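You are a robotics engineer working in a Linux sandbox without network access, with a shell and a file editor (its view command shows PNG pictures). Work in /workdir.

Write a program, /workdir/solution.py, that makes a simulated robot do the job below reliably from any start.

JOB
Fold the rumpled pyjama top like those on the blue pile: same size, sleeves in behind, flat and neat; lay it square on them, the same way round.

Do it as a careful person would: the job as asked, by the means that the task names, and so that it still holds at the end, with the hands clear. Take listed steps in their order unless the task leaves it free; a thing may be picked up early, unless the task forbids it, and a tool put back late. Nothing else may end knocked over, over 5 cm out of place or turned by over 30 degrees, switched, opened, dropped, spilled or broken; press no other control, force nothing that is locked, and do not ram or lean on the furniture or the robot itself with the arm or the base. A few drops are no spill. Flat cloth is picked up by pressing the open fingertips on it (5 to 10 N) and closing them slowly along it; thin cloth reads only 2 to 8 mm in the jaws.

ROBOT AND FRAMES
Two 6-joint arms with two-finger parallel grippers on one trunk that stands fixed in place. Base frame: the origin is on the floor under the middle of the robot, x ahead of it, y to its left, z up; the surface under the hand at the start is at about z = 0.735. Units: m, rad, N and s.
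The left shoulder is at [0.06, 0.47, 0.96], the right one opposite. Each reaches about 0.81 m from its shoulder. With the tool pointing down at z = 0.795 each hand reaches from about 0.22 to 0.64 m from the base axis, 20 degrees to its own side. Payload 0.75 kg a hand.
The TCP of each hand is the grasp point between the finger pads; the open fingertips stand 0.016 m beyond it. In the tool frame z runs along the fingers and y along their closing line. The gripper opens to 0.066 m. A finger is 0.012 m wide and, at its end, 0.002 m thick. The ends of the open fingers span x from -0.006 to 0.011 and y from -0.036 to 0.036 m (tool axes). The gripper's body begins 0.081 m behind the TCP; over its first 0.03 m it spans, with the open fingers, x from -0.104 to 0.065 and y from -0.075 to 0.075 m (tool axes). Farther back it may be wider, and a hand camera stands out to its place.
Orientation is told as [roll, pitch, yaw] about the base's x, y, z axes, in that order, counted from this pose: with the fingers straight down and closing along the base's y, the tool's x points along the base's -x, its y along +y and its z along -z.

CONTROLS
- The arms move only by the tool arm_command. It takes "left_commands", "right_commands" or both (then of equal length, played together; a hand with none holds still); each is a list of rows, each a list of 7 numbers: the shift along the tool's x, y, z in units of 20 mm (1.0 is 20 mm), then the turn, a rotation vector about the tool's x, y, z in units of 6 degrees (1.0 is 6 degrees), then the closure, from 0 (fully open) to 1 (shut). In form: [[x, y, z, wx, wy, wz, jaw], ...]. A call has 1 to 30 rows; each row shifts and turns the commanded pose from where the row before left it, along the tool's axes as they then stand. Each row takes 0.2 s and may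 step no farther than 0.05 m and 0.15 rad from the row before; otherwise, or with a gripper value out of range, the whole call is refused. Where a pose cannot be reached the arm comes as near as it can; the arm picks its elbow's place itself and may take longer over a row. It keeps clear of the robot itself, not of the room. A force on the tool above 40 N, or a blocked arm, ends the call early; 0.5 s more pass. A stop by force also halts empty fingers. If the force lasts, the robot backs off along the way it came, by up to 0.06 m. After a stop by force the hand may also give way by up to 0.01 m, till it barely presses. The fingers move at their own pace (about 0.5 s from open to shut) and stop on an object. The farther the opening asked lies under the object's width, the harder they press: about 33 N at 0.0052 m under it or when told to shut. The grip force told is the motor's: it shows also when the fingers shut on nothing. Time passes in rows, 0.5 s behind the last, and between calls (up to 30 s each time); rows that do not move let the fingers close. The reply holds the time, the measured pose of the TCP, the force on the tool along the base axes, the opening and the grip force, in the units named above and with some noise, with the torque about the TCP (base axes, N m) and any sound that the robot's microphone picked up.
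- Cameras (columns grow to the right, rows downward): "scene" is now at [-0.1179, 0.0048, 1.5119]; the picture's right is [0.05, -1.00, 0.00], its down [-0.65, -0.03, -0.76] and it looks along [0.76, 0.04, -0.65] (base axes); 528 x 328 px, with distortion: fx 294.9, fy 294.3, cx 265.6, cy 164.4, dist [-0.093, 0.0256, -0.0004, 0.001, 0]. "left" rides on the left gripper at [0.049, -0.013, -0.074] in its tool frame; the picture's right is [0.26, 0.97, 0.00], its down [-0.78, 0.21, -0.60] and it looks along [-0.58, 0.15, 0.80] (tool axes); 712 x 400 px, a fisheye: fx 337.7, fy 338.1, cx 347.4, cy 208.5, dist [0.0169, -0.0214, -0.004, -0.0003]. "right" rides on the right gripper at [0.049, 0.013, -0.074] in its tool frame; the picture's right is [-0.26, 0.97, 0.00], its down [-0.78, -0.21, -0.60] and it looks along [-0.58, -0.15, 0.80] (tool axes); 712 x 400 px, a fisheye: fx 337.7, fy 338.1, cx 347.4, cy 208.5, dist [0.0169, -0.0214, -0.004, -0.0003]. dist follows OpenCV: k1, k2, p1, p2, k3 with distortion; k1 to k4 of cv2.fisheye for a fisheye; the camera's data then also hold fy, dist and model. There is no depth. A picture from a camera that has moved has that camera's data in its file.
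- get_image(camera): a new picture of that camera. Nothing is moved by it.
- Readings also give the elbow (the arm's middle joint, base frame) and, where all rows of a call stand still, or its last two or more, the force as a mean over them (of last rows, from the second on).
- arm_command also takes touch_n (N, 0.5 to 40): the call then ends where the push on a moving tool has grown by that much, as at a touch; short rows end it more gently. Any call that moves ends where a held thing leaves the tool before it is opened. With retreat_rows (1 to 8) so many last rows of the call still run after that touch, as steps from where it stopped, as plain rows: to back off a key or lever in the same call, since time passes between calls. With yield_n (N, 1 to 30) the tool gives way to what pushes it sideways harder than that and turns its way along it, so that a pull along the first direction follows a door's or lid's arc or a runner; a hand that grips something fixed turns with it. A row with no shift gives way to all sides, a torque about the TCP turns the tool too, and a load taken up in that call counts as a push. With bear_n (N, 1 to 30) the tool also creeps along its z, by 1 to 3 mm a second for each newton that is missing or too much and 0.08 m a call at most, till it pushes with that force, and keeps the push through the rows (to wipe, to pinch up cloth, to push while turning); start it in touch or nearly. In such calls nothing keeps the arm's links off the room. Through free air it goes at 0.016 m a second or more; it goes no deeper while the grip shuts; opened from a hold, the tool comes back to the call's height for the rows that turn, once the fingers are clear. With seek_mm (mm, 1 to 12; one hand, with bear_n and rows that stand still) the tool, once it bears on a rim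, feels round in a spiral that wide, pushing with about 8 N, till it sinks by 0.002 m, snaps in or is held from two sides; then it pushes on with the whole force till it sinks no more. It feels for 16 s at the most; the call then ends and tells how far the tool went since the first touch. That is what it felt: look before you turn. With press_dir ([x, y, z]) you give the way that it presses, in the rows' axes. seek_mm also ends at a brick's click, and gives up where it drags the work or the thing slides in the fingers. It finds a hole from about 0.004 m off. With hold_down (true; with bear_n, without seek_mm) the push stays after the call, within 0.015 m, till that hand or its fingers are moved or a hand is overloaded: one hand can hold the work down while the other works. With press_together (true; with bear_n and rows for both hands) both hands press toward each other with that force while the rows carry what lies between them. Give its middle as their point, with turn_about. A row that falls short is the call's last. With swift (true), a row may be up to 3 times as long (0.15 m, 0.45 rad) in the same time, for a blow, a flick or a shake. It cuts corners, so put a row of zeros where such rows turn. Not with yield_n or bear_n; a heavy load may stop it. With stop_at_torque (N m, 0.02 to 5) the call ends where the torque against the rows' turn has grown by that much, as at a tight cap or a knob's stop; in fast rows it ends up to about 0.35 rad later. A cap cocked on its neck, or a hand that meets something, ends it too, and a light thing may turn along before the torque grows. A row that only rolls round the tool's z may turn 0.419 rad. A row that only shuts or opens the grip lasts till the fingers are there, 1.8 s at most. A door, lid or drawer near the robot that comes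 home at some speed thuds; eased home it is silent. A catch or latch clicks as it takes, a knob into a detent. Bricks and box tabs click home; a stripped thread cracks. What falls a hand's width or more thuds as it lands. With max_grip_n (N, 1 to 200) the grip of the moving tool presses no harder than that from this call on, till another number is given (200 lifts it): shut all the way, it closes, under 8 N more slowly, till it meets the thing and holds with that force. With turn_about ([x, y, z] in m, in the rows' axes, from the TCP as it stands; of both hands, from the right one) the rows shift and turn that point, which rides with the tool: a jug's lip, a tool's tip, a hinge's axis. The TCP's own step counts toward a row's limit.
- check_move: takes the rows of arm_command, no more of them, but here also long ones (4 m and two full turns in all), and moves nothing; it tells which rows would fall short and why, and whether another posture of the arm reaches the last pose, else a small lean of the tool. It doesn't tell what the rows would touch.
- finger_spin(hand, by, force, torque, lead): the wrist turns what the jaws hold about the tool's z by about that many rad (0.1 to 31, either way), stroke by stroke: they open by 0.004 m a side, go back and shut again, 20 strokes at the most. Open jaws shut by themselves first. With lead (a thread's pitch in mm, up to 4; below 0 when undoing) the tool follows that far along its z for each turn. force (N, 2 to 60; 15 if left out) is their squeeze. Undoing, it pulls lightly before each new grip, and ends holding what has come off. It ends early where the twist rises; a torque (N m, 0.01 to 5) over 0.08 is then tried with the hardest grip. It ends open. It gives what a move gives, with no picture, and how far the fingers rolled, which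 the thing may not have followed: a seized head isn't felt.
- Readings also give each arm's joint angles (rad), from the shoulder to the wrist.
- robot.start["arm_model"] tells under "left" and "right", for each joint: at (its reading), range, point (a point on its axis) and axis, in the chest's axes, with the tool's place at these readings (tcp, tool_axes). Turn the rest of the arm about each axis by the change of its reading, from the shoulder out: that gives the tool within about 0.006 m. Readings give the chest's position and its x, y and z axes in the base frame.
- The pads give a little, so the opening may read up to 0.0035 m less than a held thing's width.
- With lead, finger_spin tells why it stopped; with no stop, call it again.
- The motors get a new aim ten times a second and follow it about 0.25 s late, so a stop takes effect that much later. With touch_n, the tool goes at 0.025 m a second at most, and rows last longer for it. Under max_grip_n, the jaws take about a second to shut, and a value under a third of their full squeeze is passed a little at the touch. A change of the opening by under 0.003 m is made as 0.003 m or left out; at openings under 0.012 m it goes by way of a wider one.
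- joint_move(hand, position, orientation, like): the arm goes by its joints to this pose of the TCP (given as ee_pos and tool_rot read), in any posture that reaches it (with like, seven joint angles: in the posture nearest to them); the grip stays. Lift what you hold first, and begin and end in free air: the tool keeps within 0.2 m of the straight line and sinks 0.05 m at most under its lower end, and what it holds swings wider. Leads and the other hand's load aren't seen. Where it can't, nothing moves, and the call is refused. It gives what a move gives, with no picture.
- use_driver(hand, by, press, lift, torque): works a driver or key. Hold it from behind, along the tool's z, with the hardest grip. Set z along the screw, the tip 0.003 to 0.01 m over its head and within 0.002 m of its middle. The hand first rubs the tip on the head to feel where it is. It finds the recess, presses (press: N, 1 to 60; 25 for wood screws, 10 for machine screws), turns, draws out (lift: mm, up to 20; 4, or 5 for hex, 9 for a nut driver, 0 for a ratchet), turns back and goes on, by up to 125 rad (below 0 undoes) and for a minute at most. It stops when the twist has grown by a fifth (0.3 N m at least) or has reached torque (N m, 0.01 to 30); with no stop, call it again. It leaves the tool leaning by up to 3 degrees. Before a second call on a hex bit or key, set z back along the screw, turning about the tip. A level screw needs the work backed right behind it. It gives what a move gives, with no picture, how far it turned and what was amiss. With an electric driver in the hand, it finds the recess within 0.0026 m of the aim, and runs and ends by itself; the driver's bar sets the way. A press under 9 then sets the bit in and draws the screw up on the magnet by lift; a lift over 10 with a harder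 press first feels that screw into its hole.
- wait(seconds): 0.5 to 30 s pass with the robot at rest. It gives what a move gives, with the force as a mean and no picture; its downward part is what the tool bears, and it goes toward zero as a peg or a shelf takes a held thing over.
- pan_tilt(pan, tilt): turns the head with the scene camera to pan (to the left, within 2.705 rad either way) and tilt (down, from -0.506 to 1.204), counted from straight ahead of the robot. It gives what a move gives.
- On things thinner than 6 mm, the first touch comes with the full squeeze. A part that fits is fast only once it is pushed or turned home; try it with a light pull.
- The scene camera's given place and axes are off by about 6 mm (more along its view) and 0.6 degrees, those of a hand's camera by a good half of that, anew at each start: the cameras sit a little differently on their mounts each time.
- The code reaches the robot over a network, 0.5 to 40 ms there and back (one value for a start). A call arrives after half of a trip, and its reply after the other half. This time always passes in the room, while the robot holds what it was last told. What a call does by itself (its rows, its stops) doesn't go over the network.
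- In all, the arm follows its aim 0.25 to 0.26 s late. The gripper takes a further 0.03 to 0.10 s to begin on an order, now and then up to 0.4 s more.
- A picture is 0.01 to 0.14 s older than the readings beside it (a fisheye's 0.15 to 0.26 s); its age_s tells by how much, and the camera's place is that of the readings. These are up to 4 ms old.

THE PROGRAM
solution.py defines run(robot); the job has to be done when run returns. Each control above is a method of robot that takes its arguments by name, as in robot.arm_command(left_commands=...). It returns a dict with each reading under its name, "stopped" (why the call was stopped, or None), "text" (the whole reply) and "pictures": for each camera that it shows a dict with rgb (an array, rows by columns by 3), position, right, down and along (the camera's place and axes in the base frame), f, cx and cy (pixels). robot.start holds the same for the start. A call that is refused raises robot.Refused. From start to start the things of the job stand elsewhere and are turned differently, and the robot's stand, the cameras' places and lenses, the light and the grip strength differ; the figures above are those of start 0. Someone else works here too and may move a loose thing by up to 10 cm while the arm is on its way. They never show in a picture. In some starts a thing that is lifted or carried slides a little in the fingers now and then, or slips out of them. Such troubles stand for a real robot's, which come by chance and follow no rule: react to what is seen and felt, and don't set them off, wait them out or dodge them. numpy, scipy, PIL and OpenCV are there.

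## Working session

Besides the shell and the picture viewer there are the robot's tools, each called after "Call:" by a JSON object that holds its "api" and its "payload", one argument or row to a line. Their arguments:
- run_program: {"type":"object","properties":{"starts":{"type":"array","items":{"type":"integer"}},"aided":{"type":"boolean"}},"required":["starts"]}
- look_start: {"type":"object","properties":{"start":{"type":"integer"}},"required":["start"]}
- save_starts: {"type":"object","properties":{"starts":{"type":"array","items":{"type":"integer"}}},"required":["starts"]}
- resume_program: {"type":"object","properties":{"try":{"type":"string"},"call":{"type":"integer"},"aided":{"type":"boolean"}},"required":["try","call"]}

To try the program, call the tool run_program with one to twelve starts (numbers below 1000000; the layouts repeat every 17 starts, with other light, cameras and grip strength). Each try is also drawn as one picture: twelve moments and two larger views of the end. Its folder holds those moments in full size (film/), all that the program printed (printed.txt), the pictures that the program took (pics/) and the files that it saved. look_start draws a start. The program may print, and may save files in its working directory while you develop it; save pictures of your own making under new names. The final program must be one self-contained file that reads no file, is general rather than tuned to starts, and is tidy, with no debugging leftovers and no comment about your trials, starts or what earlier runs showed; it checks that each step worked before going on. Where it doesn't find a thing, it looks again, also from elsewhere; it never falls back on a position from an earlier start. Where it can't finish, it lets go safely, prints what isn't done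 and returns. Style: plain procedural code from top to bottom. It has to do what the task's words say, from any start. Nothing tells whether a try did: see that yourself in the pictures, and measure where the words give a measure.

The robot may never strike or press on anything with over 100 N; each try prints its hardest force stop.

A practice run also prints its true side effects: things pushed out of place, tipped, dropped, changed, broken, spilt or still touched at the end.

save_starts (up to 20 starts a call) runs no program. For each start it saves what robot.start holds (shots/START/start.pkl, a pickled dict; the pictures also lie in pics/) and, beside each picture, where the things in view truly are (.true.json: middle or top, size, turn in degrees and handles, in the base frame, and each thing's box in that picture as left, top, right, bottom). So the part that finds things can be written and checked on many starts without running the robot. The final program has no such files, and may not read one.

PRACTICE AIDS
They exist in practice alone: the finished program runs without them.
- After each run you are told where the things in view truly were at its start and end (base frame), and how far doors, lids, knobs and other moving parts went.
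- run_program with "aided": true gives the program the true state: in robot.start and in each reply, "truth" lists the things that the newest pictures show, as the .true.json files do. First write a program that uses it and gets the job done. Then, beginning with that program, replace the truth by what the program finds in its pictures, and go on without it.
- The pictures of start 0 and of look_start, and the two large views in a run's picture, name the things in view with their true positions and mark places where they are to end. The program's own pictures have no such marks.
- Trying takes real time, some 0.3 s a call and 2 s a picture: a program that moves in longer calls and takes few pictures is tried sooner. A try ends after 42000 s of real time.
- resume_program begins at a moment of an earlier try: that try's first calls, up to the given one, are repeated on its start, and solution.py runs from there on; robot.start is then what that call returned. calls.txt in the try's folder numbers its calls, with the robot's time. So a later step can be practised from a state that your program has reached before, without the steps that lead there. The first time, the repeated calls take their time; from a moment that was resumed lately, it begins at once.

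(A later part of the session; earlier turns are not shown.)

```bash
cd /workdir/dev; cat p8_begin.py; cat final.py; cat build.sh
```

```text
# ---------------------------------------------------------------- the job

ATTEMPTS = 20
PATIENCE = 2000.0       # seconds after which no new attempt is begun
REDO_TIME = 800.0       # so many of them must be left to take a badly laid top off the pile again


def begin(robot):
    state.clear()
    state.update(robot=robot, reading=robot.start, cast={}, aim={}, jaw={hand: 0.0 for hand in HANDS},
                 ways={hand: np.zeros(2) for hand in HANDS}, mount=np.zeros(6), sightings=[], pile=None, home=None,
                 drawn_out=False, stacked=False)
    for hand in HANDS:
        aim_as_measured(hand)
    for camera, pic in robot.start["pictures"].items():
        learn_table_colour(dict(pic, camera=camera))


def is_neat_strip(view, fit):
    widths = widths_along(view["mask"], fit, (0.05, 0.13, 0.21, 0.3, 0.39))
    note('widths', widths, np.array(beside_collar(view["mask"], fit)))
    return (fit["score"] > 0.66 and widths[:3].min() > 0.153 and widths.max() > 0.162 and widths.min() > 0.142 and widths.max() < 0.2
            and np.ptp(beside_collar(view["mask"], fit)) < 0.038)


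def lies_flat(view, fit):
    note('beside', np.array(beside_collar(view["mask"], fit)), collar_middle(view["mask"], fit))
    return (fit["score"] > 0.72 and fit["scale"][1] > 0.955 and 0.072 < beside_collar(view["mask"], fit)[0] < 0.098
            and all(share > (0.3 if name == "sleeve" else 0.55) for (name, _), share in fit["shows"].items()))


def fold():
    """Turn the spread top till it lies face down with one side folded in, fold in the other side and then the hem.

    Returns the heading of its collar, or None."""
    steps = []
    for _ in range(7):
        view = survey()
        if view is None:
            break
        fit = fit_top(view["mask"], (NEAR, FAR) if fold_side in steps else (NEAR,), COLLAR_RIGHT)
        tell(fit)
        if fold_side in steps:
            step = is_neat_strip(view, fit) and fold_hem_over
        elif lies_flat(view, fit) and turn_over in steps and not face_up(view, fit):
            step = fold_side
        else:
            step = len(steps) < 4 and fit["score"] > 0.5 and fit["shows"]["shoulder", FAR] > 0.5 and turn_over
        if not step:
            break
        if step(view, fit):
            steps.append(step)
        if fold_hem_over in steps:
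            return fit["angle"]
    return None


def stack(angle):
    """Bring the folded top and the pile side by side, where both hands reach them, and lay the one on the other."""
    for _ in range(8):
        view = survey(0.014)
        if view is None:
            return False
        packet = find_packet(view["mask"], angle)
        if packet["fill"] < 0.88 or (np.abs(packet["size"] - [0.227, 0.18]) > [0.022, 0.02]).any():
            return False
        angle = packet["angle"]
        beside = {"centre": np.array([state["edge"] + 0.18, -0.135]), "angle": np.pi + 0.05}
        close = {"centre": np.array([max(state["edge"] + 0.128, CHEST_FRONT + 0.14), 0.11]), "angle": 0.0}
        if out_of_place(packet, beside, 0.035, 0.25):
            angle = (slide("right", packet, TABLE_Z + 0.01, beside) or packet)["angle"]
        elif out_of_place(state["pile"], close, 0.035, 0.25):
            slide_pile(close)
        else:
            state["print"] = print_centre(view["pic"], state["pile"], PILE_TOP)
            state["collar"] = collar_seam(*face_of(view["pic"], state["pile"], PILE_TOP))
            state["bare"] = outline_of(view["pic"], state["pile"], PILE_TOP)
            grips = state["print"] is not None and lift_packet(view, packet)
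            if grips:
                state["stacked"] = lay_on_pile(packet, grips)
                if state["stacked"]:
                    true_state('wiped')
                    smooth_out()
                return state["stacked"]
    return False


def fold_and_stack():
    """One go at the whole job, from wherever the top lies; True if it is then seen lying square on the pile."""
    if state["stacked"] and not take_off_pile():
        return False
    make_room()
    angle = fold() if spread() else None
    return angle is not None and stack(angle) and lies_square()


def carefully(step):
    """Run a step; if a move is refused or can't be worked out, lay down what the hands hold."""
    for action in (step, put_down):
        try:
            return action()
        except (state["robot"].Refused, ValueError, IndexError) as error:
            print("A step was broken off:", error)
            for hand in HANDS:
                aim_as_measured(hand)
    return None


def run(robot):
    begin(robot)
    for _ in range(ATTEMPTS):
        done = carefully(fold_and_stack)
        if done or state["reading"]["t"] > PATIENCE - REDO_TIME * state["stacked"]:
            break
    true_state('laid')
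    back = carefully(return_pile)
    true_state('end')
    if not done:
        print("Not done: the top does not lie neatly folded on the pile.")
    if not back:
        print("Not done: the pile is not seen back in its place.")
# builds the final file: the parts without the development lines
import glob, re, ast, sys
src = ''.join(open(f).read() for f in sorted(glob.glob('/workdir/dev/p[0-8]_*.py')))
lines = [l for l in src.split('\n') if not re.match(r'\s*(note|note_view|tell|inspect|true_state)\(', l)]
out = '\n'.join(lines)
ast.parse(out)
open(sys.argv[1] if len(sys.argv) > 1 else '/workdir/solution.py', 'w').write(out)
print(len(lines), 'lines; longest', max(map(len, lines)), '; over 130:', sum(len(l) > 130 for l in lines), '; over 120:', sum(len(l) > 120 for l in lines))
#!/bin/bash
cd /workdir/dev; cat p[0-8]_*.py "$@" hooks.py > ../solution.py; python3 -m py_compile ../solution.py
```

```bash
cd /workdir/dev; cat p1_core.py p2_table.py
```

```text
"""Spread a rumpled pyjama top, fold it like those on the pile and lay it on them."""
import cv2
import numpy as np
from scipy import ndimage, optimize
from scipy.spatial.transform import Rotation

HANDS = ("left", "right")
SIDE = {"left": 1.0, "right": -1.0}
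OTHER = {"left": "right", "right": "left"}
SHOULDER = {"left": np.array([0.06, 0.47, 0.96]), "right": np.array([0.06, -0.47, 0.96])}
TOOL_DOWN = np.diag([-1.0, 1.0, -1.0])
UP = np.array([0.0, 0.0, 1.0])
FINGERTIP = np.array([0.0025, 0.0, 0.016])      # between the ends of the fingers, in the tool's axes
TOOL_LENGTH = 0.2       # wrist to TCP
ARM_LENGTH = 0.606      # shoulder to wrist
LEAST_BEND = 0.244      # half of what the elbow is kept bent
LEAST_RISE = 0.2        # of the upper arm
TCP_REACH = 0.765
MOST_ROLL = 2.88        # of the last joint
CHEST_FRONT = 0.25      # the hands have to stay ahead of this
FULL_OPENING = 0.066
TABLE_Z = 0.735

CELL = 0.002            # the map of the table: rows run along x, columns along y
MAP_X = np.arange(0.16, 0.92, CELL)
MAP_Y = np.arange(-0.50, 0.66, CELL)
MAP_XY = np.stack(np.meshgrid(MAP_X, MAP_Y, indexing="ij"), axis=-1)

state = {}


# ---------------------------------------------------------------- geometry

def unit(v):
    return np.asarray(v, float) / (np.linalg.norm(v) + 1e-12)


def heading(v):
    return np.arctan2(v[1], v[0])


def direction(angle):
    return np.array([np.cos(angle), np.sin(angle)])


def wrap(angle):
    return (angle + np.pi) % (2 * np.pi) - np.pi


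def at(xy, z):
    return np.array([xy[0], xy[1], z])


def arm_heading(hand, point):
    return heading(np.asarray(point)[:2] - SHOULDER[hand][:2])


def tool_axes(hand, point, angles):
    """The tool's axes from its outward tilt, sideways lean and twist, all counted from the arm's own plane."""
    tilt, lean, twist = angles
    turn = Rotation.from_euler("z", arm_heading(hand, point)) * Rotation.from_euler("YXZ", [-tilt, lean, twist])
    return turn.as_matrix() @ TOOL_DOWN


def tool_angles(hand, point, axes):
    turn = Rotation.from_euler("z", -arm_heading(hand, point)) * Rotation.from_matrix(axes @ TOOL_DOWN)
    return turn.as_euler("YXZ") * [-1, 1, 1]


def posture(hand, point, tilt, lean):
    """How much farther out the wrist could go, and how far it bends down from the forearm."""
    offset = point - SHOULDER[hand]
    out = np.hypot(np.hypot(offset[0], offset[1]) - TOOL_LENGTH * np.sin(tilt) * np.cos(lean), TOOL_LENGTH * np.sin(lean))
    rise = offset[2] + TOOL_LENGTH * np.cos(tilt) * np.cos(lean)
    stretch, slope = np.hypot(out, rise), np.arctan2(rise, out)
    forearm = slope - np.arccos(np.minimum(stretch / ARM_LENGTH, 1.0))
    return ARM_LENGTH * np.cos(np.maximum(LEAST_BEND, LEAST_RISE - slope)) - stretch, forearm + np.pi / 2 - tilt


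def possible_tilts(hand, point, lean):
    """The tilts at which neither the elbow nor the wrist is nearly straight."""
    tilts = np.arange(-0.9, 2.3, 0.002)
    spare, bend = posture(hand, point, tilts, lean)
    return tilts[(spare >= 0) & (np.hypot(bend, lean) >= 0.25) & (bend >= 0) & (bend <= 2.1)]


def within_reach(hand, point, angles):
    """The nearest pose that the arm takes with ease and without winding up its wrist."""
    offset = point - SHOULDER[hand]
    for reach in np.arange(TCP_REACH, 0.7, -0.002):
        point = SHOULDER[hand] + offset * min(1.0, reach / np.linalg.norm(offset))
        if len(possible_tilts(hand, point, 0.0)):
            break
    for lean in np.linspace(angles[1], 0.0, 41):
        tilts = possible_tilts(hand, point, lean)
        if len(tilts):
            break
    tilt = np.clip(angles[0], tilts[0], tilts[-1]) if len(tilts) else angles[0]
    bend = posture(hand, point, tilt, lean)[1]
    wound = np.arctan2(np.sin(lean) * np.cos(bend), np.sin(bend)) + lean / 2
    return point, np.array([tilt, lean, np.clip(angles[2], -MOST_ROLL - wound, MOST_ROLL - wound)])


def tilted(tilt):
    return np.array([tilt, 0.0, 0.0])


def leaning(hand, point, yaw, lean):
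    """The angles of a tool that is turned by yaw and whose fingers then lean along a level vector, by its length."""
    turn = Rotation.from_rotvec([lean[1], -lean[0], 0.0]) * Rotation.from_euler("z", yaw)
    return tool_angles(hand, point, turn.as_matrix() @ TOOL_DOWN)


# ---------------------------------------------------------------- motion

def measured(hand):
    reading = state["reading"]
    turn = Rotation.from_euler("xyz", reading[hand + "_tool_rot"]).as_matrix()
    return np.array(reading[hand + "_ee_pos"]), turn @ TOOL_DOWN


def aim_as_measured(hand):
    point, axes = measured(hand)
    state["aim"][hand] = (point, tool_angles(hand, point, axes))


def place(hand):
    return state["aim"][hand][0]


def angles_of(hand):
    return state["aim"][hand][1]


def holding(hand, thickness=0.0006):
    return state["jaw"][hand] == 1.0 and thickness < state["reading"][hand + "_width"] < 0.025


def closure(opening):
    return 1.0 - opening / FULL_OPENING


def arm_angles(hand, point, angles):
    """How steeply the upper arm rises, and how much more steeply the forearm does."""
    wrist = point - TOOL_LENGTH * tool_axes(hand, point, angles)[:, 2] - SHOULDER[hand]
    half_bend = np.arccos(min(np.linalg.norm(wrist) / ARM_LENGTH, 1.0))
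    return np.array([np.arctan2(wrist[2], np.hypot(wrist[0], wrist[1])) + half_bend, -2 * half_bend])


def with_lead(hand, point, angles):
    """The pose to command for this one: the shoulder and the elbow sag, and lag by their friction the way they turn."""
    axes, (upper, bend), ways = tool_axes(hand, point, angles), arm_angles(hand, point, angles), state["ways"][hand]
    ahead = at(direction(arm_heading(hand, point - TOOL_LENGTH * axes[:, 2])), 0.0)
    out = ARM_LENGTH / 2 * (np.cos(upper) + np.cos(upper + bend))
    elbow = SHOULDER[hand] + ARM_LENGTH / 2 * (np.cos(upper) * ahead + np.sin(upper) * UP)
    for joint, lead in ((elbow, 0.007 + 0.01 * ways[1]), (SHOULDER[hand], 0.058 * out - 0.007 + (0.012 + 0.022 * out) * ways[0])):
        turn = Rotation.from_rotvec(lead * np.cross(ahead, UP)).as_matrix()
        point, axes = joint + turn @ (point - joint), turn @ axes
    return point, axes


def rows_for(paths, pressing):
    """The rows that take the hands through their paths; a step that the lead makes too long is split."""
    rows = {hand: [] for hand in paths}
    for waypoints in zip(*paths.values()):
        steps = {}
        for hand, (point, angles, jaw) in zip(paths, waypoints):
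            start, axes = with_lead(hand, *state["aim"][hand])
            if not pressing:
                turning = arm_angles(hand, point, angles) - arm_angles(hand, *state["aim"][hand])
                state["ways"][hand] = np.clip(state["ways"][hand] + turning / 0.003, -1, 1)
            state["aim"][hand], state["jaw"][hand] = (point, angles), jaw
            end, end_axes = with_lead(hand, point, angles)
            steps[hand] = axes.T @ (end - start), Rotation.from_matrix(axes.T @ end_axes).as_rotvec()
        parts = 1 + int(max(max(np.linalg.norm(shift) / 0.0499, np.linalg.norm(turn) / 0.149) for shift, turn in steps.values()))
        for hand, (shift, turn) in steps.items():
            for part in range(parts):
                row = np.hstack([Rotation.from_rotvec(-turn * part / parts).apply(shift) / 0.02, turn / np.radians(6)]) / parts
                rows[hand].append(row.tolist() + [float(state["jaw"][hand])])
    return rows


def play(paths, **options):
    """Run through the (point, angles, closure) of the hands' paths, a row for each; True if all were run."""
    rows = rows_for(paths, "bear_n" in options)
    for first in range(0, max(map(len, rows.values())), 30):
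        commands = {hand + "_commands": rows[hand][first:first + 30] for hand in paths}
        reply = state["reading"] = state["robot"].arm_command(**commands, **options)
        if reply["stopped"] or "out of reach" in reply["text"]:
            for hand in paths:
                aim_as_measured(hand)
                state["ways"][hand] = np.full(2, -0.8)      # no lead: the commanded pose is now the measured one
            return False
    if "bear_n" in options:
        for hand in paths:
            state["aim"][hand] = (at(place(hand), measured(hand)[0][2]), angles_of(hand))
    return True


def follow(*legs, step=0.047, rest=0, **options):
    """Move through waypoints; each leg maps a hand to (point, angles) or (point, angles, closure)."""
    hands = [hand for hand in HANDS if any(hand in leg for leg in legs)]
    last = {hand: np.hstack([*state["aim"][hand], state["jaw"][hand]]) for hand in hands}
    paths = {hand: [] for hand in hands}
    for leg in legs:
        fine, effort = {}, np.zeros(60)
        for hand in hands:
            goal = last[hand].copy()
            if hand in leg:
                goal[:4 + len(leg[hand])] = np.hstack(leg[hand])
            fine[hand] = np.linspace(last[hand], goal, 61)
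            for row in fine[hand][1:]:
                row[:3], row[3:6] = within_reach(hand, row[:3], row[3:6])
            turns = Rotation.from_matrix([tool_axes(hand, row[:3], row[3:6]) for row in fine[hand]])
            effort = np.max([effort, np.linalg.norm(np.diff(fine[hand][:, :3], axis=0), axis=1) / step,
                             (turns[:-1].inv() * turns[1:]).magnitude() / 0.135], axis=0)
            last[hand] = fine[hand][-1]
        effort = np.append(0.0, np.cumsum(effort + 1e-6))
        for mark in np.linspace(0, effort[-1], int(np.ceil(effort[-1])) + 1)[1:]:
            for hand in hands:
                row = np.array([np.interp(mark, effort, column) for column in fine[hand].T])
                paths[hand].append((row[:3], row[3:6], float(np.clip(row[6], 0, 1))))
    return play({hand: path + path[-1:] * rest for hand, path in paths.items()}, **options)


def take_bearings(hands):
    """Count the next moves from where the hands have really come to rest."""
    for hand in hands:
        state["aim"][hand] = (measured(hand)[0], angles_of(hand))


def settle(hands):
    """Move on by what the hands still lack of their aims."""
    goals = {hand: state["aim"][hand] for hand in hands}
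    take_bearings(hands)
    if max(np.linalg.norm(place(hand) - goals[hand][0]) for hand in hands) > 0.004:
        follow(goals)


def rise(hands, height):
    """Go up; a stop on the way is only the joints' friction, so go on after it."""
    goals = {hand: (place(hand) + height * UP, angles_of(hand)) for hand in hands}
    if not follow(goals):
        follow(goals)


def set_jaws(hands, *closures, **options):
    """One row for each closure, with the hands standing still."""
    return play({hand: [(*state["aim"][hand], jaw) for jaw in closures] for hand in hands}, **options)


def parked(hand):
    return np.array([0.24, SIDE[hand] * 0.50, 1.03]), tilted(0.3), 0.0


def park(hands=HANDS):
    for _ in range(3):
        if all(np.linalg.norm(place(hand) - parked(hand)[0]) < 0.04 for hand in hands):
            return
        follow({hand: parked(hand) for hand in hands}, rest=1)
        for hand in hands:
            aim_as_measured(hand)


def turn_head(pan, tilt):
    if state.get("head") != (pan, tilt):
        state["reading"] = state["robot"].pan_tilt(pan=pan, tilt=tilt)
        state["head"] = (pan, tilt)


# ---------------------------------------------------------------- pictures

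def picture(camera):
    pic = dict(state["robot"].get_image(camera=camera)["pictures"][camera])
    pic["camera"] = camera
    if camera == "scene":
        pic["given"] = dict(pic)
        pic = remounted(pic, state["mount"])
    return pic


def remounted(pic, error):
    """The picture with its camera turned and shifted on its mount."""
    axes = camera_axes(pic["given"])
    right, down, along = Rotation.from_rotvec(error[:3]).as_matrix() @ axes
    return dict(pic, right=right, down=down, along=along, position=pic["given"]["position"] + error[3:] @ axes)


def add_sighting(pic, seen, found):
    """Correct the scene camera's mount with a point that it saw at one place and a hand found at another."""
    state["sightings"].append((pic, project(pic, seen), found))

    def misfit(error):
        pixels = [(project(remounted(view, error), point) - pixel) / 1.5 for view, pixel, point in state["sightings"]]
        return np.hstack([*pixels, error[:3] / 0.012, error[3:] / 0.007])
    state["mount"] = optimize.least_squares(misfit, state["mount"], loss="soft_l1", x_scale=0.01).x


def camera_axes(pic):
    return np.stack([pic["right"], pic["down"], pic["along"]])


def project(pic, points):
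    """Pixels (column, row) of points in the base frame."""
    local = (np.asarray(points, float) - pic["position"]) @ camera_axes(pic).T
    x, y, z = local[..., 0], local[..., 1], local[..., 2]
    k = pic["dist"]
    if pic["model"] == "fisheye":
        radius = np.hypot(x, y) + 1e-9
        angle = np.minimum(np.arctan2(radius, z), 1.4)
        scale = angle * (1 + k[0] * angle ** 2 + k[1] * angle ** 4 + k[2] * angle ** 6 + k[3] * angle ** 8) / radius
        u, v = x * scale, y * scale
    else:
        x, y = x / np.maximum(z, 1e-3), y / np.maximum(z, 1e-3)
        r2 = np.minimum(x * x + y * y, 2.0)
        scale = 1 + k[0] * r2 + k[1] * r2 ** 2 + k[4] * r2 ** 3
        u = x * scale + 2 * k[2] * x * y + k[3] * (r2 + 2 * x * x)
        v = y * scale + k[2] * (r2 + 2 * y * y) + 2 * k[3] * x * y
    return np.stack([pic["f"] * u + pic["cx"], pic["fy"] * v + pic["cy"]], axis=-1)


def sample(pic, image, points, outside=0.0):
    """The image's values at the pixels of an array of points."""
    pixels = project(pic, points).astype(np.float32)
    shape = pixels.shape[:-1]
    pixels = pixels.reshape(shape[0], -1, 2)
    values = cv2.remap(image.astype(np.float32), pixels[..., 0], pixels[..., 1], cv2.INTER_LINEAR,
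                       borderValue=outside)
    return values.reshape(shape + image.shape[2:])


def map_points(z):
    return np.dstack([MAP_XY, np.full(MAP_XY.shape[:2], z)])


def hues(pic):
    """Blue against red and against green, as logarithms, and the brightness."""
    rgb = cv2.GaussianBlur(pic["rgb"].astype(np.float32), (0, 0), 0.7 if pic["camera"] == "scene" else 1.3) + 4
    return np.log(rgb[..., 2] / rgb[..., 0]), np.log(rgb[..., 2] / rgb[..., 1]), rgb.mean(axis=2)


def learn_table_colour(pic):
    """Each camera has its own colour cast; the bare table serves as its grey card."""
    values = sample(pic, np.dstack(hues(pic)), map_points(TABLE_Z)[80:280:3, 130:500:3]).reshape(-1, 3)
    values = values[values[:, 2] > 0.6 * np.percentile(values[:, 2], 90)]
    warm = values[values[:, 0] < np.percentile(values[:, 0], 20) + 0.12]
    state["cast"][pic["camera"]] = np.median(warm[:, :2], axis=0)


def blueness(pic):
    """About 0 on the table, the wall and the mat, 0.5 on the cloth's outline and 1 on the cloth."""
    red, green, _ = hues(pic)
    cast = state["cast"][pic["camera"]]
    return np.minimum((red - cast[0]) / 0.92, (green - cast[1] - 0.05) / 0.43)


def lit_pixels(pic):
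    """All but the robot's own black parts and deep shade."""
    light = hues(pic)[2]
    return ndimage.binary_erosion(light > 0.28 * np.percentile(light, 90), iterations=1 if pic["camera"] == "scene" else 4)


def cloth_pixels(pic):
    blue = blueness(pic)
    sure = ndimage.binary_opening(blue > 0.68, np.ones((2, 2)))
    shaded = ndimage.binary_opening(blue > 0.46, np.ones((3, 3)))
    return ndimage.binary_dilation(sure, iterations=25, mask=shaded)


def largest(mask):
    labels, count = ndimage.label(mask)
    return labels == 1 + np.argmax(np.bincount(labels.ravel())[1:]) if count else mask


# ---------------------------------------------------------------- the table and the pile

PILE_SIZE = np.array([0.229, 0.189])    # along and across a folded top
SEEN_SIZE = np.array([0.212, 0.177])    # the same between the edges that the camera makes out
NECKLINE = 0.012                        # from the tips of the collar to the mean of that edge
OUTLINE_STEPS = np.outer([0.06, 0.075, 0.06, 0.075], np.linspace(-1, 1, 7))
PILE_TOP = TABLE_Z + 0.042
THICKNESS = 0.013                       # of the freshly folded top


def pile_top():
    return PILE_TOP + THICKNESS * state["stacked"]


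def table_picture(pan=0.1):
    turn_head(pan, 0.85)
    return picture("scene")


def cloth_map(pic, z):
    """Where the plane at height z looks blue, prints and creases included."""
    points = map_points(z)
    blue = sample(pic, blueness(pic), points)
    sure = ndimage.binary_opening(blue > 0.72, np.ones((3, 3))) & (MAP_XY[..., 0] > state.get("edge", 0.0) - 0.03)
    mask = ndimage.binary_dilation(sure, iterations=6, mask=blue > 0.52)
    holes, count = ndimage.label(ndimage.binary_fill_holes(mask) & ~mask)
    small = np.bincount(holes.ravel()) < 0.007 / CELL ** 2
    return mask | (small[holes] & (holes > 0)), blue


def print_map(mask, blue):
    """The pale print within the cloth."""
    return ndimage.binary_erosion(mask, iterations=5) & (blue < 0.62)


def find_front_edge(pic):
    red, _, light = (sample(pic, layer, map_points(TABLE_Z))[:, 140:330] for layer in hues(pic))
    bare = (np.abs(red - state["cast"]["scene"][0]) < 0.2) & (light > 0.5 * np.median(light))
    return MAP_X[np.argmax(bare.mean(axis=1) > 0.5)]


def box_coordinates(centre, angle, points=MAP_XY):
    offset = points - centre
    return offset @ direction(angle), offset @ direction(angle + np.pi / 2)


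def beyond_folded_top(along, across):
    return np.maximum(np.abs(along) - PILE_SIZE[0] / 2, np.abs(across) - PILE_SIZE[1] / 2)


def find_pile(pic, near=None):
    """Middle of the pile's top and the heading of its collar: a blue rectangle with the print on one half."""
    mask, blue = cloth_map(pic, pile_top())
    layers = [layer[::2, ::2].astype(np.float32) for layer in (mask, print_map(mask, blue))]
    grid = np.stack(np.meshgrid(*[np.arange(-45, 46) * 2 * CELL] * 2, indexing="ij"), axis=-1)
    best = (-np.inf,)
    angles, allowed = np.radians(np.arange(0, 360, 5)), 1.0
    if near:
        angles = near["angle"] + np.radians(np.arange(-30, 31, 1.5))
        allowed = np.linalg.norm(MAP_XY[::2, ::2] - near["centre"], axis=-1) < 0.12
    for angle in angles:
        along, across = box_coordinates(0.0, angle, grid)
        outside = beyond_folded_top(along, across)
        rim, band = (outside < 0) & (outside > -0.025), (outside > 0.008) & (outside < 0.03)
        spot = np.abs(along + 0.05) + np.abs(across) < 0.05
        kernels = rim / rim.sum() - band / band.sum(), spot / spot.sum()
        score = allowed * sum(cv2.filter2D(layer, -1, kernel.astype(np.float32), borderType=cv2.BORDER_CONSTANT)
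                              for layer, kernel in zip(layers, kernels))
        row, column = np.unravel_index(score.argmax(), score.shape)
        best = max(best, (score.max(), MAP_X[2 * row], MAP_Y[2 * column], wrap(angle)))
    return {"score": best[0], "centre": np.array(best[1:3]), "angle": best[3]}


def way_out(mask, inner, angle):
    """How far it is from a spot on the cloth to its outline, along a heading."""
    along, across = box_coordinates(inner, angle, MAP_XY[mask])
    return np.median([np.max(along[np.abs(across - way) < 0.003], initial=-0.1) for way in np.linspace(-0.012, 0.012, 5)])


def outline_of(pic, box, top):
    """How far the pile and what lies on it reach from the box's middle lines: toward the collar, left, back and right."""
    mask = cloth_map(pic, top - 0.004)[0] & cloth_map(pic, TABLE_Z + 0.012)[0]
    labels, _ = ndimage.label(ndimage.binary_opening(mask, np.ones((3, 3))))
    mask = mask & (labels == labels.flat[np.linalg.norm(MAP_XY - box["centre"], axis=-1).argmin()])
    return np.array([[way_out(mask, box["centre"] + step * direction(angle + np.pi / 2), angle) for step in steps]
                     for angle, steps in zip(box["angle"] + np.arange(4) * np.pi / 2, OUTLINE_STEPS)])


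def fitted_to_outline(pic, pile):
    """The pile's place taken from its edges, where these are all in view."""
    for _ in range(2):
        reach = outline_of(pic, pile, pile_top())
        ahead, left, back, right = reach.mean(axis=1)
        size = np.array([ahead + back + NECKLINE, left + right])
        if (np.abs(size - SEEN_SIZE) > 0.03).any():
            break
        turn = np.mean([np.polyfit(steps, side, 1)[0] for steps, side in zip(OUTLINE_STEPS[1:], reach[1:])])
        shift = (ahead + NECKLINE - back) * direction(pile["angle"]) + (left - right) * direction(pile["angle"] + np.pi / 2)
        pile = dict(pile, centre=pile["centre"] + shift / 2, angle=pile["angle"] - turn, size=size)
    return pile


def pile_shadow(pic, pile, z, margin):
    """The part of the plane at height z that the pile hides from the camera."""
    hidden = np.zeros(MAP_XY.shape[:2], bool)
    eye = pic["position"]
    for level in np.linspace(TABLE_Z, pile_top(), 4):
        seen = eye[:2] + (MAP_XY - eye[:2]) * (eye[2] - level) / (eye[2] - z)
        hidden |= beyond_folded_top(*box_coordinates(pile["centre"], pile["angle"], seen)) < margin
    return hidden


def find_right_limit(pic):
    """The left end of the small things that stand to the right: they differ sharply from their surroundings."""
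    light = np.clip(sample(pic, hues(pic)[2], map_points(TABLE_Z)), 0, 255).astype(np.uint8)
    around = cv2.medianBlur(light, 21).astype(float)
    busy = ndimage.uniform_filter((np.abs(light - around) > 0.2 * around).astype(float), 7) > 0.3
    busy &= ~ndimage.binary_dilation(cloth_map(pic, TABLE_Z)[0], iterations=12)
    busy &= (np.abs(MAP_XY[..., 0] - state["edge"] - 0.22) < 0.2) & (MAP_XY[..., 1] < 0)
    return max(MAP_XY[busy][:, 1], default=MAP_Y[0])


def locate_pile(pic):
    """Look for the pile near its last place, then anywhere; True if it was found."""
    for near in (state["pile"], None):
        pile = find_pile(pic, near)
        note('pile', pile)
        if pile["score"] > (0.6 if state["stacked"] else 0.8):
            state["pile"] = fitted_to_outline(pic, pile)
            note('fine', state["pile"])
            return True
    return False


def view_of(pic, thickness=0.004):
    """The outline of the loose top in a picture of the table, and its print; None if it doesn't show."""
    z = TABLE_Z + 0.001 + thickness / 2
    mask, blue = cloth_map(pic, TABLE_Z + thickness)
    mask &= cloth_map(pic, TABLE_Z + 0.002)[0]
    hidden = pile_shadow(pic, state["pile"], z, 0.012)
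    mask = largest(ndimage.binary_opening(mask & ~hidden, np.ones((3, 3))))
    if mask.sum() * CELL ** 2 < 0.008:
        return None
    return {"pic": pic, "mask": mask, "print": print_map(mask, blue), "hidden": hidden, "z": z}


def second_look(view):
    """A new picture from where the view was taken, to be laid over it."""
    return dict(view["pic"], rgb=picture("scene")["rgb"])


def right_end(pile):
    return pile["centre"][1] - PILE_SIZE / 2 @ np.abs(direction(np.pi / 2 - pile["angle"]))


def survey(thickness=0.004):
    """With the hands out of the way, find the pile, the free lane beside it and the loose top."""
    park()
    for pan in (0.1, 0.4, -0.2):
        pic = table_picture(pan)
        first = remounted(state.setdefault("first_picture", pic), state["mount"])
        state["edge"] = max(find_front_edge(first), CHEST_FRONT)
        view = (locate_pile(pic) or state["pile"]) and view_of(pic, thickness)
        if view:
            state["lane"] = (find_right_limit(first), right_end(state["pile"]))
            return view
    return None
```

```bash
cd /workdir/dev; cat p4_pinch.py p5_fold.py
```

```text
# ---------------------------------------------------------------- pinching cloth off the table

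WIGGLE = 0.0012         # a row that only shuts the grip would wait for the fingers
PRESS_DRIFT = 0.003     # the soft arm gives way outward when it presses
APART = 0.18            # the lean that makes room for two hands close together
TWO_LAYERS, BOTH_HALVES = 0.0022, 0.0054    # the least that these read in the jaws, pinched into a ridge


def tip_pose(hand, spot, height, yaw, lean):
    """The pose that puts the fingertips at this height over the spot, leaning more than asked if it has to."""
    tips, lean = at(spot, TABLE_Z + height), np.array(lean, float)
    point = tips + FINGERTIP[2] * UP
    while (unit(lean) @ direction(arm_heading(hand, tips)) > 0.65 and np.linalg.norm(lean) < 0.8 + 2 * height
           and posture(hand, point, *leaning(hand, tips, yaw, lean)[:2])[0] < 0):
        lean += 0.02 * unit(lean)
    angles = within_reach(hand, point, leaning(hand, tips, yaw, lean))[1]
    return tips - tool_axes(hand, tips, angles) @ FINGERTIP, angles


def plan_grip(hand, spot, closing, opening, leeway, facing=None, dip=0.0):
    """The most upright grip that closes along a heading, the fingertip on that side lower by the angle `dip`; or None."""
    point, radial = at(spot, TABLE_Z + 0.035), arm_heading(hand, spot)
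    facing, least = (radial, 0.0) if facing is None else (facing, APART)
    grips = []
    for miss in np.linspace(-leeway, leeway, 11):
        yaw, out = facing + wrap(2 * (closing + miss + np.pi / 2 - facing)) / 2, direction(closing + miss)
        for pitch in np.arange(least, 0.81, 0.02) if np.cos(yaw - radial) > 0 else -np.arange(least, 0.55, 0.02):
            lean = pitch * direction(yaw) - dip * out
            angles = leaning(hand, point, yaw, lean)
            if posture(hand, point, *angles[:2])[0] > 0.008 and abs(angles[2]) < MOST_ROLL:
                grips.append({"spot": np.array(spot), "yaw": yaw, "lean": lean, "out": out, "dip": dip,
                              "opening": opening, "cost": pitch ** 2 + miss ** 2})
                break
    return min(grips, key=lambda grip: grip["cost"], default=None)


def plan_edge_grip(hand, inner, out, opening, leeway, facing=None, dip=0.0):
    """A grip with one fingertip on the inner spot and the other beyond the cloth's edge, toward the heading `out`."""
    grip = plan_grip(hand, inner + opening / 2 * direction(out), out, opening, leeway, facing, dip)
    return grip and dict(grip, spot=inner + opening / 2 * grip["out"], inner=inner)


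def grip_pose(hand, grip, height, shift=0.0):
    return tip_pose(hand, grip["spot"] + shift, height, grip["yaw"], grip["lean"])


def find_again(pic, view, spot, expected=(0.0, 0.0), span=35):
    """How far from its place in the view a picture shows the cloth around a spot (within span mm of the expected)."""
    wide = np.stack(np.meshgrid(*[np.arange(-85 - span, 86 + span) * 0.001] * 2, indexing="ij"), axis=-1)
    near = wide[span:-span, span:-span]
    points = np.dstack([spot + expected + near, np.full(near.shape[:2], view["z"])])
    blue = sample(pic, blueness(pic), points)
    usable = (sample(pic, lit_pixels(pic), points) > 0.9) & (points[..., 0] > state["edge"] + 0.01)
    usable &= lookup(ndimage.binary_dilation(view["hidden"], iterations=8), points[..., :2]) < 0.5
    seen = usable * ((blue > 0.6) * 1.0 - (blue < 0.25)) * np.exp(-(near ** 2).sum(axis=-1) / 0.08 ** 2)
    known = np.clip(lookup(depth_in(view["mask"]), spot + wide) / 0.004, -1, 1)
    shifts = wide[85:-85, 85:-85]
    score = cv2.matchTemplate(known.astype(np.float32), seen.astype(np.float32), cv2.TM_CCORR)
    score -= 300 * ((shifts / (0.001 * span)) ** 2).sum(axis=-1)
    best = np.unravel_index(score.argmax(), score.shape)
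    return expected - shifts[best] if score[best] > 0.75 * np.abs(seen).sum() else None


def hover(grips, view):
    """Bring the hands over their spots and correct these with the hands' own cameras; False if the cloth has moved."""
    follow({hand: (*grip_pose(hand, grip, 0.13), closure(grip["opening"])) for hand, grip in grips.items()},
           {hand: grip_pose(hand, grip, 0.045) for hand, grip in grips.items()}, rest=1)
    offsets = {hand: find_again(picture(hand), view, grip["spot"]) for hand, grip in grips.items()}
    if any(offset is None for offset in offsets.values()):
        return False
    steep = [hand for hand, grip in grips.items() if np.linalg.norm(grip["lean"]) < 0.38]      # a shallow view counts for less
    for hand, grip in grips.items():
        grip["offset"] = offsets[hand] if hand in steep else 0.3 * offsets[hand] + 0.6 * sum(offsets[other] for other in steep)
        add_sighting(view["pic"], at(grip["spot"], view["z"]), at(grip["spot"] + grip["offset"], view["z"]))
        grip["spot"] = grip["spot"] + grip["offset"]
    take_bearings(grips)
    return True


def closing_pose(hand, grip, z, share):
    """The pose with this share of the opening left. To scoop, the inner fingertip stays and the outer one runs along the table."""
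    scoop, half = grip.get("scoop", 0.0), grip["opening"] / 2
    dip = grip["dip"] + scoop * (1 - share)
    shift = -PRESS_DRIFT * direction(arm_heading(hand, grip["spot"])) - (scoop > 0) * (1 - share) * half * grip["out"]
    height = z - TABLE_Z - half * (grip["dip"] - share * dip)
    return tip_pose(hand, grip["spot"] + shift, height, grip["yaw"], grip["lean"] - (dip - grip["dip"]) * grip["out"])


def scooping(grips):
    return any("scoop" in grip for grip in grips.values())


def set_down(grips, z):
    """Set the open fingertips down on cloth at height z."""
    follow(*[{hand: (*closing_pose(hand, grip, z + height, 1.0), closure(grip["opening"])) for hand, grip in grips.items()}
             for height in (0.028, -0.001)], step=0.016)


def press_and_close(grips, z):
    """Press the fingertips on the cloth and close them slowly."""
    steps, force = (9, 5.0) if scooping(grips) else (6, 7.0)
    paths = {hand: [] for hand in grips}
    for row, share in enumerate([1.0] * 4 + [*np.linspace(1, 0.3 * 6 / steps, steps), 0.0]):
        for hand, grip in grips.items():
            point, angles = closing_pose(hand, grip, z - 0.001, share)
            paths[hand].append((point + WIGGLE * measured(hand)[1][:, 0] * (share < 1 and row % 2), angles, closure(share * grip["opening"])))
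    down = unit(sum(-measured(hand)[1][2] for hand in grips))
    if not play(paths, bear_n=force, press_dir=[float(v) for v in down]):
        if state["reading"]["stopped"] and len(grips) > 1:
            follow({hand: (place(hand) + 0.01 * UP, angles_of(hand), closure(grip["opening"])) for hand, grip in grips.items()})
        else:
            set_jaws(grips, 1.0)


def pinch(grips, view, wanted=TWO_LAYERS, needed=0.0006):
    """Pinch the cloth, again where less than wanted is caught; let go and rise if it is still less than needed."""
    if None not in grips.values() and hover(grips, view):
        set_down(grips, view["z"])
        for some in [{hand: grip} for hand, grip in grips.items()] if scooping(grips) else [grips]:
            press_and_close(some, view["z"])
        for hand, grip in grips.items():
            for _ in range(1 + scooping(grips)):
                if holding(hand, wanted):
                    break
                follow({hand: (place(hand) + 0.003 * UP, angles_of(hand), min(state["jaw"][hand], closure(0.015)))})
                if "inward" in grip:
                    grip.update(spot=grip["spot"] + grip["inward"], inner=grip["inner"] + grip["inward"])
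                set_down({hand: grip}, view["z"])
                press_and_close({hand: grip}, view["z"])
        if all(holding(hand, needed) for hand in grips):
            for hand, grip in grips.items():
                grip["spot"] = (measured(hand)[0] + measured(hand)[1] @ FINGERTIP)[:2]
            return True
    let_go(grips)
    return False


def wipe_off(ways, length):
    """Open the leading finger away from the held ends and draw the other over them, which lays them out; then rise."""
    def pose(hand, ahead, up, opening):
        point, angles = within_reach(hand, place(hand) + at(ahead * ways[hand], up), angles_of(hand))
        slope = abs(tool_axes(hand, point, angles)[2, 1])
        return point + slope * (opening - 0.02) / 2 * UP, angles, closure(opening)
    follow(*[{hand: pose(hand, *step) for hand in ways}
             for step in ((0.002, 0.0, 0.02), (0.004, 0.0, 0.022), (0.026, 0.002, 0.05), (length, 0.012, 0.05))], step=0.014)
    rise(ways, 0.08)


# ---------------------------------------------------------------- folding

HEM_SHORT = 0.041       # of the nape, where the hem is first laid
HEM_INSET, SHOULDER_INSET = 0.026, 0.042
RIDGE = 0.009           # a fold comes to lie so much farther in than it was pinched
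SIDE_INSET = 0.022
STRIP_WIDTH = {"left": 0.178, "right": 0.183}     # at the hem, which is to lie hidden, and at the sleeves
HELD_WIDTH = 0.168      # the same while the hands still draw the fold tight
OPENING = 0.05


def inside_corner(mask, start, end, aside, from_end, from_side):
    """The spot that lies so far within the cloth's outline toward the headings `end` and `aside`."""
    spot = start + (way_out(mask, start, aside) - from_side) * direction(aside)
    return spot + (way_out(mask, spot, end) - from_end) * direction(end)


def seam_grip(mask):
    """The right hand's grip where the fold line meets the far shoulder's seam, if the left hand has the hem below it."""
    fit = fit_top(mask, (), COLLAR_RIGHT + 0.47, 0.8)
    tell(fit)
    across, along = in_top(fit, place("left")[:2])
    if min(fit["shows"][name, FAR] for name in ("neck", "shoulder", "sleeve")) < 0.6 or across < 0.05 or along > -0.27:
        return None
    spot, out = on_top(fit, (FOLD_LINE + 0.013, -0.058)), fit["angle"] + 0.25
    return plan_edge_grip("right", spot + (way_out(mask, spot, out) - 0.033) * direction(out), out, 0.043, 0.7)


def tip_grip(hand, mask, way):
    tip, inner = tip_of(mask, direction(way))
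    return plan_edge_grip(hand, tip + 0.033 * unit(inner - tip), heading(tip - inner), 0.043, 1.5)


def hang_between(front, middle, gap):
    """Lift the top and stretch it crosswise; a function for the hands' poses from there on, or None if one has lost it."""
    turn = heading(place("left") - place("right"))
    yaws = {hand: heading(tool_axes(hand, *state["aim"][hand])[:, 1]) - turn for hand in HANDS}

    def hold(way, height, pitch):
        x = min(front + way, 0.735)
        return {hand: tip_pose(hand, (x, middle + SIDE[hand] * gap / 2), height, yaws[hand], (pitch, 0.0)) for hand in HANDS}
    follow({hand: (at(place(hand), max(place(hand)[2], TABLE_Z + 0.115)), angles_of(hand)) for hand in HANDS},
           hold(0.27, 0.47, 1.0), rest=2)
    state["drawn_out"] = all(holding(hand) for hand in HANDS)
    if state["drawn_out"]:
        return hold
    put_down()
    return None


def sweep(hanging):
    """Way out, height and pitch of a shallow approach, in which the lowest tip of what hangs comes to trail."""
    return [(0.47, hanging + 0.015, 1.1), (0.335, hanging - 0.07, 0.9)]


def lay_out(gap):
    """Draw the top onto the table and let go with one hand; that hand, or None."""
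    hold = hang_between(state["edge"] + 0.008, state["lane"][0] + 0.01 + DIAGONAL / 2, gap)
    if hold is None:
        return None
    upper, lower = hanging_widths()
    by_both_sleeves = lower > 0.9 * upper and upper < gap - 0.085
    hand = "left" if by_both_sleeves else "right"
    follow(*[hold(*step) for step in sweep(0.35) + [(0.07, 0.08, 0.3), (0.0, 0.058, 0.0), (0.035, 0.05, 0.0)]])
    let_go([hand])
    park([hand])
    return hand


def draw_over(gap, hanging, margin):
    """Draw the top onto the table by the held fold line: it lies turned over, with that side folded onto it."""
    hem = max(min(state["lane"][1] - 0.036, 0.125), state["lane"][0] + margin + gap)
    hold = hang_between(max(state["edge"] - 0.028, CHEST_FRONT), hem - gap / 2, gap)
    if hold is None:
        return False
    note_view()
    follow(*[hold(*step) for step in sweep(hanging) + [(0.095, 0.05, 0.42), (0.045, 0.018, 0.3)]])
    let_go()
    return True


def turn_over(view, fit):
    """Take both ends of the far fold line and turn the top over; False if the pinch failed."""
    across, end = fit["angle"] + np.pi / 2, fit["angle"] + np.pi
    spots = {"left": inside_corner(view["mask"], on_top(fit, (0.05, 0.05 - LENGTH)), end, across, HEM_INSET, BODY - FOLD_LINE - RIDGE / 2),
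             "right": on_top(fit, (0.6 * collar_middle(view["mask"], fit) + FOLD_LINE + RIDGE, -SHOULDER_INSET))}
    grips = {hand: plan_grip(hand, spot, across, OPENING, 1.5) for hand, spot in spots.items()}
    if not pinch(grips, view):
        return False
    draw_over(np.clip(np.linalg.norm(grips["left"]["spot"] - grips["right"]["spot"]) + 0.016, 0.36, 0.41), 0.315, 0.018)
    return True


def pick_far_tip():
    """Take the farthest corner of a top that was drawn onto the table; the hand that has it, or None."""
    view = survey()
    for hand in ("right", "left") if view else ():
        grip = tip_grip(hand, view["mask"], 0.0)
        if grip and pinch({hand: grip}, view):
            rise([hand], 0.15)
            return hand
        park()
    return None


def regrip(hand):
    """While the other hand keeps its hold on the laid-out top, the left takes the hem or the right a shoulder."""
    for _ in range(2):
        park([hand])
        view = view_of(table_picture())
        grip = view and (tip_grip(hand, view["mask"], 0.6) if hand == "left" else seam_grip(view["mask"]))
        if grip and pinch({hand: grip}, view):
            return True
    let_go([OTHER[hand]])
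    return False


def spread():
    """Shake the top out, lay it down and change the holds; True if it was then drawn out with its collar to the right."""
    by_tip = state["drawn_out"] and pick_far_tip()
    holder = by_tip or pick_heap()
    state["drawn_out"] = False
    gap = holder and shake_out(holder, by_tip)
    hand = gap and lay_out(gap)
    if hand == "left":
        hand = regrip(hand) and lay_out(min(hands_apart() + 0.025, DIAGONAL - 0.015))
    return hand == "right" and regrip(hand) and draw_over(0.378, 0.355, 0.035)


def widths_along(mask, fit, ways):
    """How wide the top lies, so far below its nape."""
    spots = on_top(fit, [(0.0, -way) for way in ways])
    return np.array([sum(way_out(mask, spot, fit["angle"] + side * np.pi / 2) for side in (NEAR, FAR)) for spot in spots])


def fold_side(view, fit):
    """Fold the open side over the back, by its sleeve and its corner of the hem."""
    mask, out = view["mask"], fit["angle"] + np.pi / 2
    outward = direction(out)
    hem = inside_corner(mask, on_top(fit, (0.1, 0.03 - LENGTH)), fit["angle"] + np.pi, out, 0.02, 0.038)
    sleeve = on_top(fit, (0.18, -0.116))
    sleeve += (way_out(mask, sleeve, out) - 0.032) * outward
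    grips = {"left": plan_edge_grip("left", hem, out, OPENING, 0.6), "right": plan_edge_grip("right", sleeve, out - 0.25, OPENING, 0.6)}
    radius = {hand: way_out(mask, spot, out + np.pi) - STRIP_WIDTH[hand] for hand, spot in zip(HANDS, (hem, sleeve))}
    note('radius', radius)
    if not pinch(grips, view):
        return False

    def over(share, rise, height, lean):
        return {hand: tip_pose(hand, grip["spot"] - share * (2 * radius[hand] + 0.02) * outward, rise * (radius[hand] + 0.025) + height,
                               grip["yaw"] - 2 * lean * wrap(heading(grip["out"]) - out), (1 - lean) * grip["lean"] + 0.5 * lean * outward)
                for hand, grip in grips.items()}
    follow(over(0.05, 0.45, 0.035, 0.0), over(0.45, 0.7, 0.03, 0.4), over(0.8, 0.3, 0.025, 0.9), over(1.0, 0.0, 0.02, 1.0), step=0.025)
    settle(HANDS)
    strip = cloth_map(second_look(view), TABLE_Z + 0.012)[0] & (np.abs(in_top(fit, MAP_XY)[..., 0]) < 0.16)
    excess = np.median(widths_along(strip, fit, (0.19, 0.23, 0.27))) - HELD_WIDTH
    note('excess', excess)
    if excess > 0.003:
        radius = {"left": radius["left"] + min(excess, 0.025) / 2, "right": radius["right"] + min(excess, 0.025)}
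        follow(over(1.0, 0.0, 0.028, 1.0), over(1.0, 0.0, 0.02, 1.0), step=0.02)
    note_view(HANDS)
    let_go(back=0.05)
    state["drawn_out"] = False
    return True


def fold_hem_over(view, fit):
    """Lift the hem by its corners, which draws the collar within reach, and lay it on the shoulders."""
    mask, along, end = view["mask"], direction(fit["angle"]), fit["angle"] + np.pi
    middle, grips, depths = on_top(fit, (0.0, 0.04 - LENGTH)), {}, {}
    for hand, slant, from_end, from_side in (("left", 0.0, 0.038, SIDE_INSET), ("right", 0.78, 0.029, 0.036)):
        for depth in from_end + np.arange(0, 0.03, 0.004):
            inner = inside_corner(mask, middle, end, end - SIDE[hand] * np.pi / 2, depth, from_side)
            inner[0] = max(inner[0], state["edge"] + 0.038)
            grips[hand], depths[hand] = plan_edge_grip(hand, inner, end + slant, OPENING, 0.5, dip=0.1), depth
            if grips[hand]:
                break
    if not pinch(grips, view):
        return False

    def hold(spots, way, height, share):
        poses = {}
        for hand, grip in grips.items():
            spot, slant = spots[hand] + way * along, wrap(heading(grip["out"]) - end)
            apart = 0.22 * direction(COLLAR_RIGHT - 0.2) if hand == "left" else (0.65 - 0.3 * share) * direction(arm_heading(hand, spot))
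            poses[hand] = tip_pose(hand, spot, height, grip["yaw"] - share * (slant + min(slant, 0.8)), (1 - share) * grip["lean"] + share * apart)
        return poses
    starts = {hand: grip["inner"] + grip["offset"] for hand, grip in grips.items()}
    follow(hold(starts, -0.02, 0.1, 0.2), hold(starts, -0.06, 0.215, 0.4), hold(starts, 0.07, 0.14, 0.6), step=0.035, rest=1)
    drawn = find_again(second_look(view), view, fit["nape"] - 0.02 * along, -0.145 * along, 70)
    if drawn is None:
        drawn = -0.145 * along
    hem_middle = in_top(fit, middle + (way_out(mask, middle, end - np.pi / 2) - way_out(mask, middle, end + np.pi / 2)) / 2 * direction(end - np.pi / 2))[0]
    offset = np.mean([grip["offset"] for grip in grips.values()], axis=0)
    goals = {hand: on_top(fit, (in_top(fit, grip["inner"])[0] - hem_middle + 0.006 * SIDE[hand], -HEM_SHORT - depths[hand])) + drawn + offset
             for hand, grip in grips.items()}
    note('drawn', drawn, goals)
    take_bearings(HANDS)
    follow(hold(goals, -0.03, 0.09, 0.9), hold(goals, 0.003, 0.05, 1.0), hold(goals, 0.003, 0.027, 1.0), step=0.03)
    settle(HANDS)
    nape = fit["nape"] + drawn
    packet = cloth_map(second_look(view), TABLE_Z + 0.012)[0] & (np.linalg.norm(MAP_XY - nape, axis=-1) < 0.26)
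    lack = 2 * way_out(packet, nape, end) - way_out(mask, fit["nape"], end) - 0.018
    note('lack', lack)
    if lack > 0.004:
        follow(*[hold(goals, 0.003 + min(lack, 0.04), height, 1.0) for height in (0.036, 0.027)], step=0.02)
    note_view(HANDS)
    wipe_off({"left": along, "right": direction(fit["angle"] - 0.5)}, 0.066)
    return True
```

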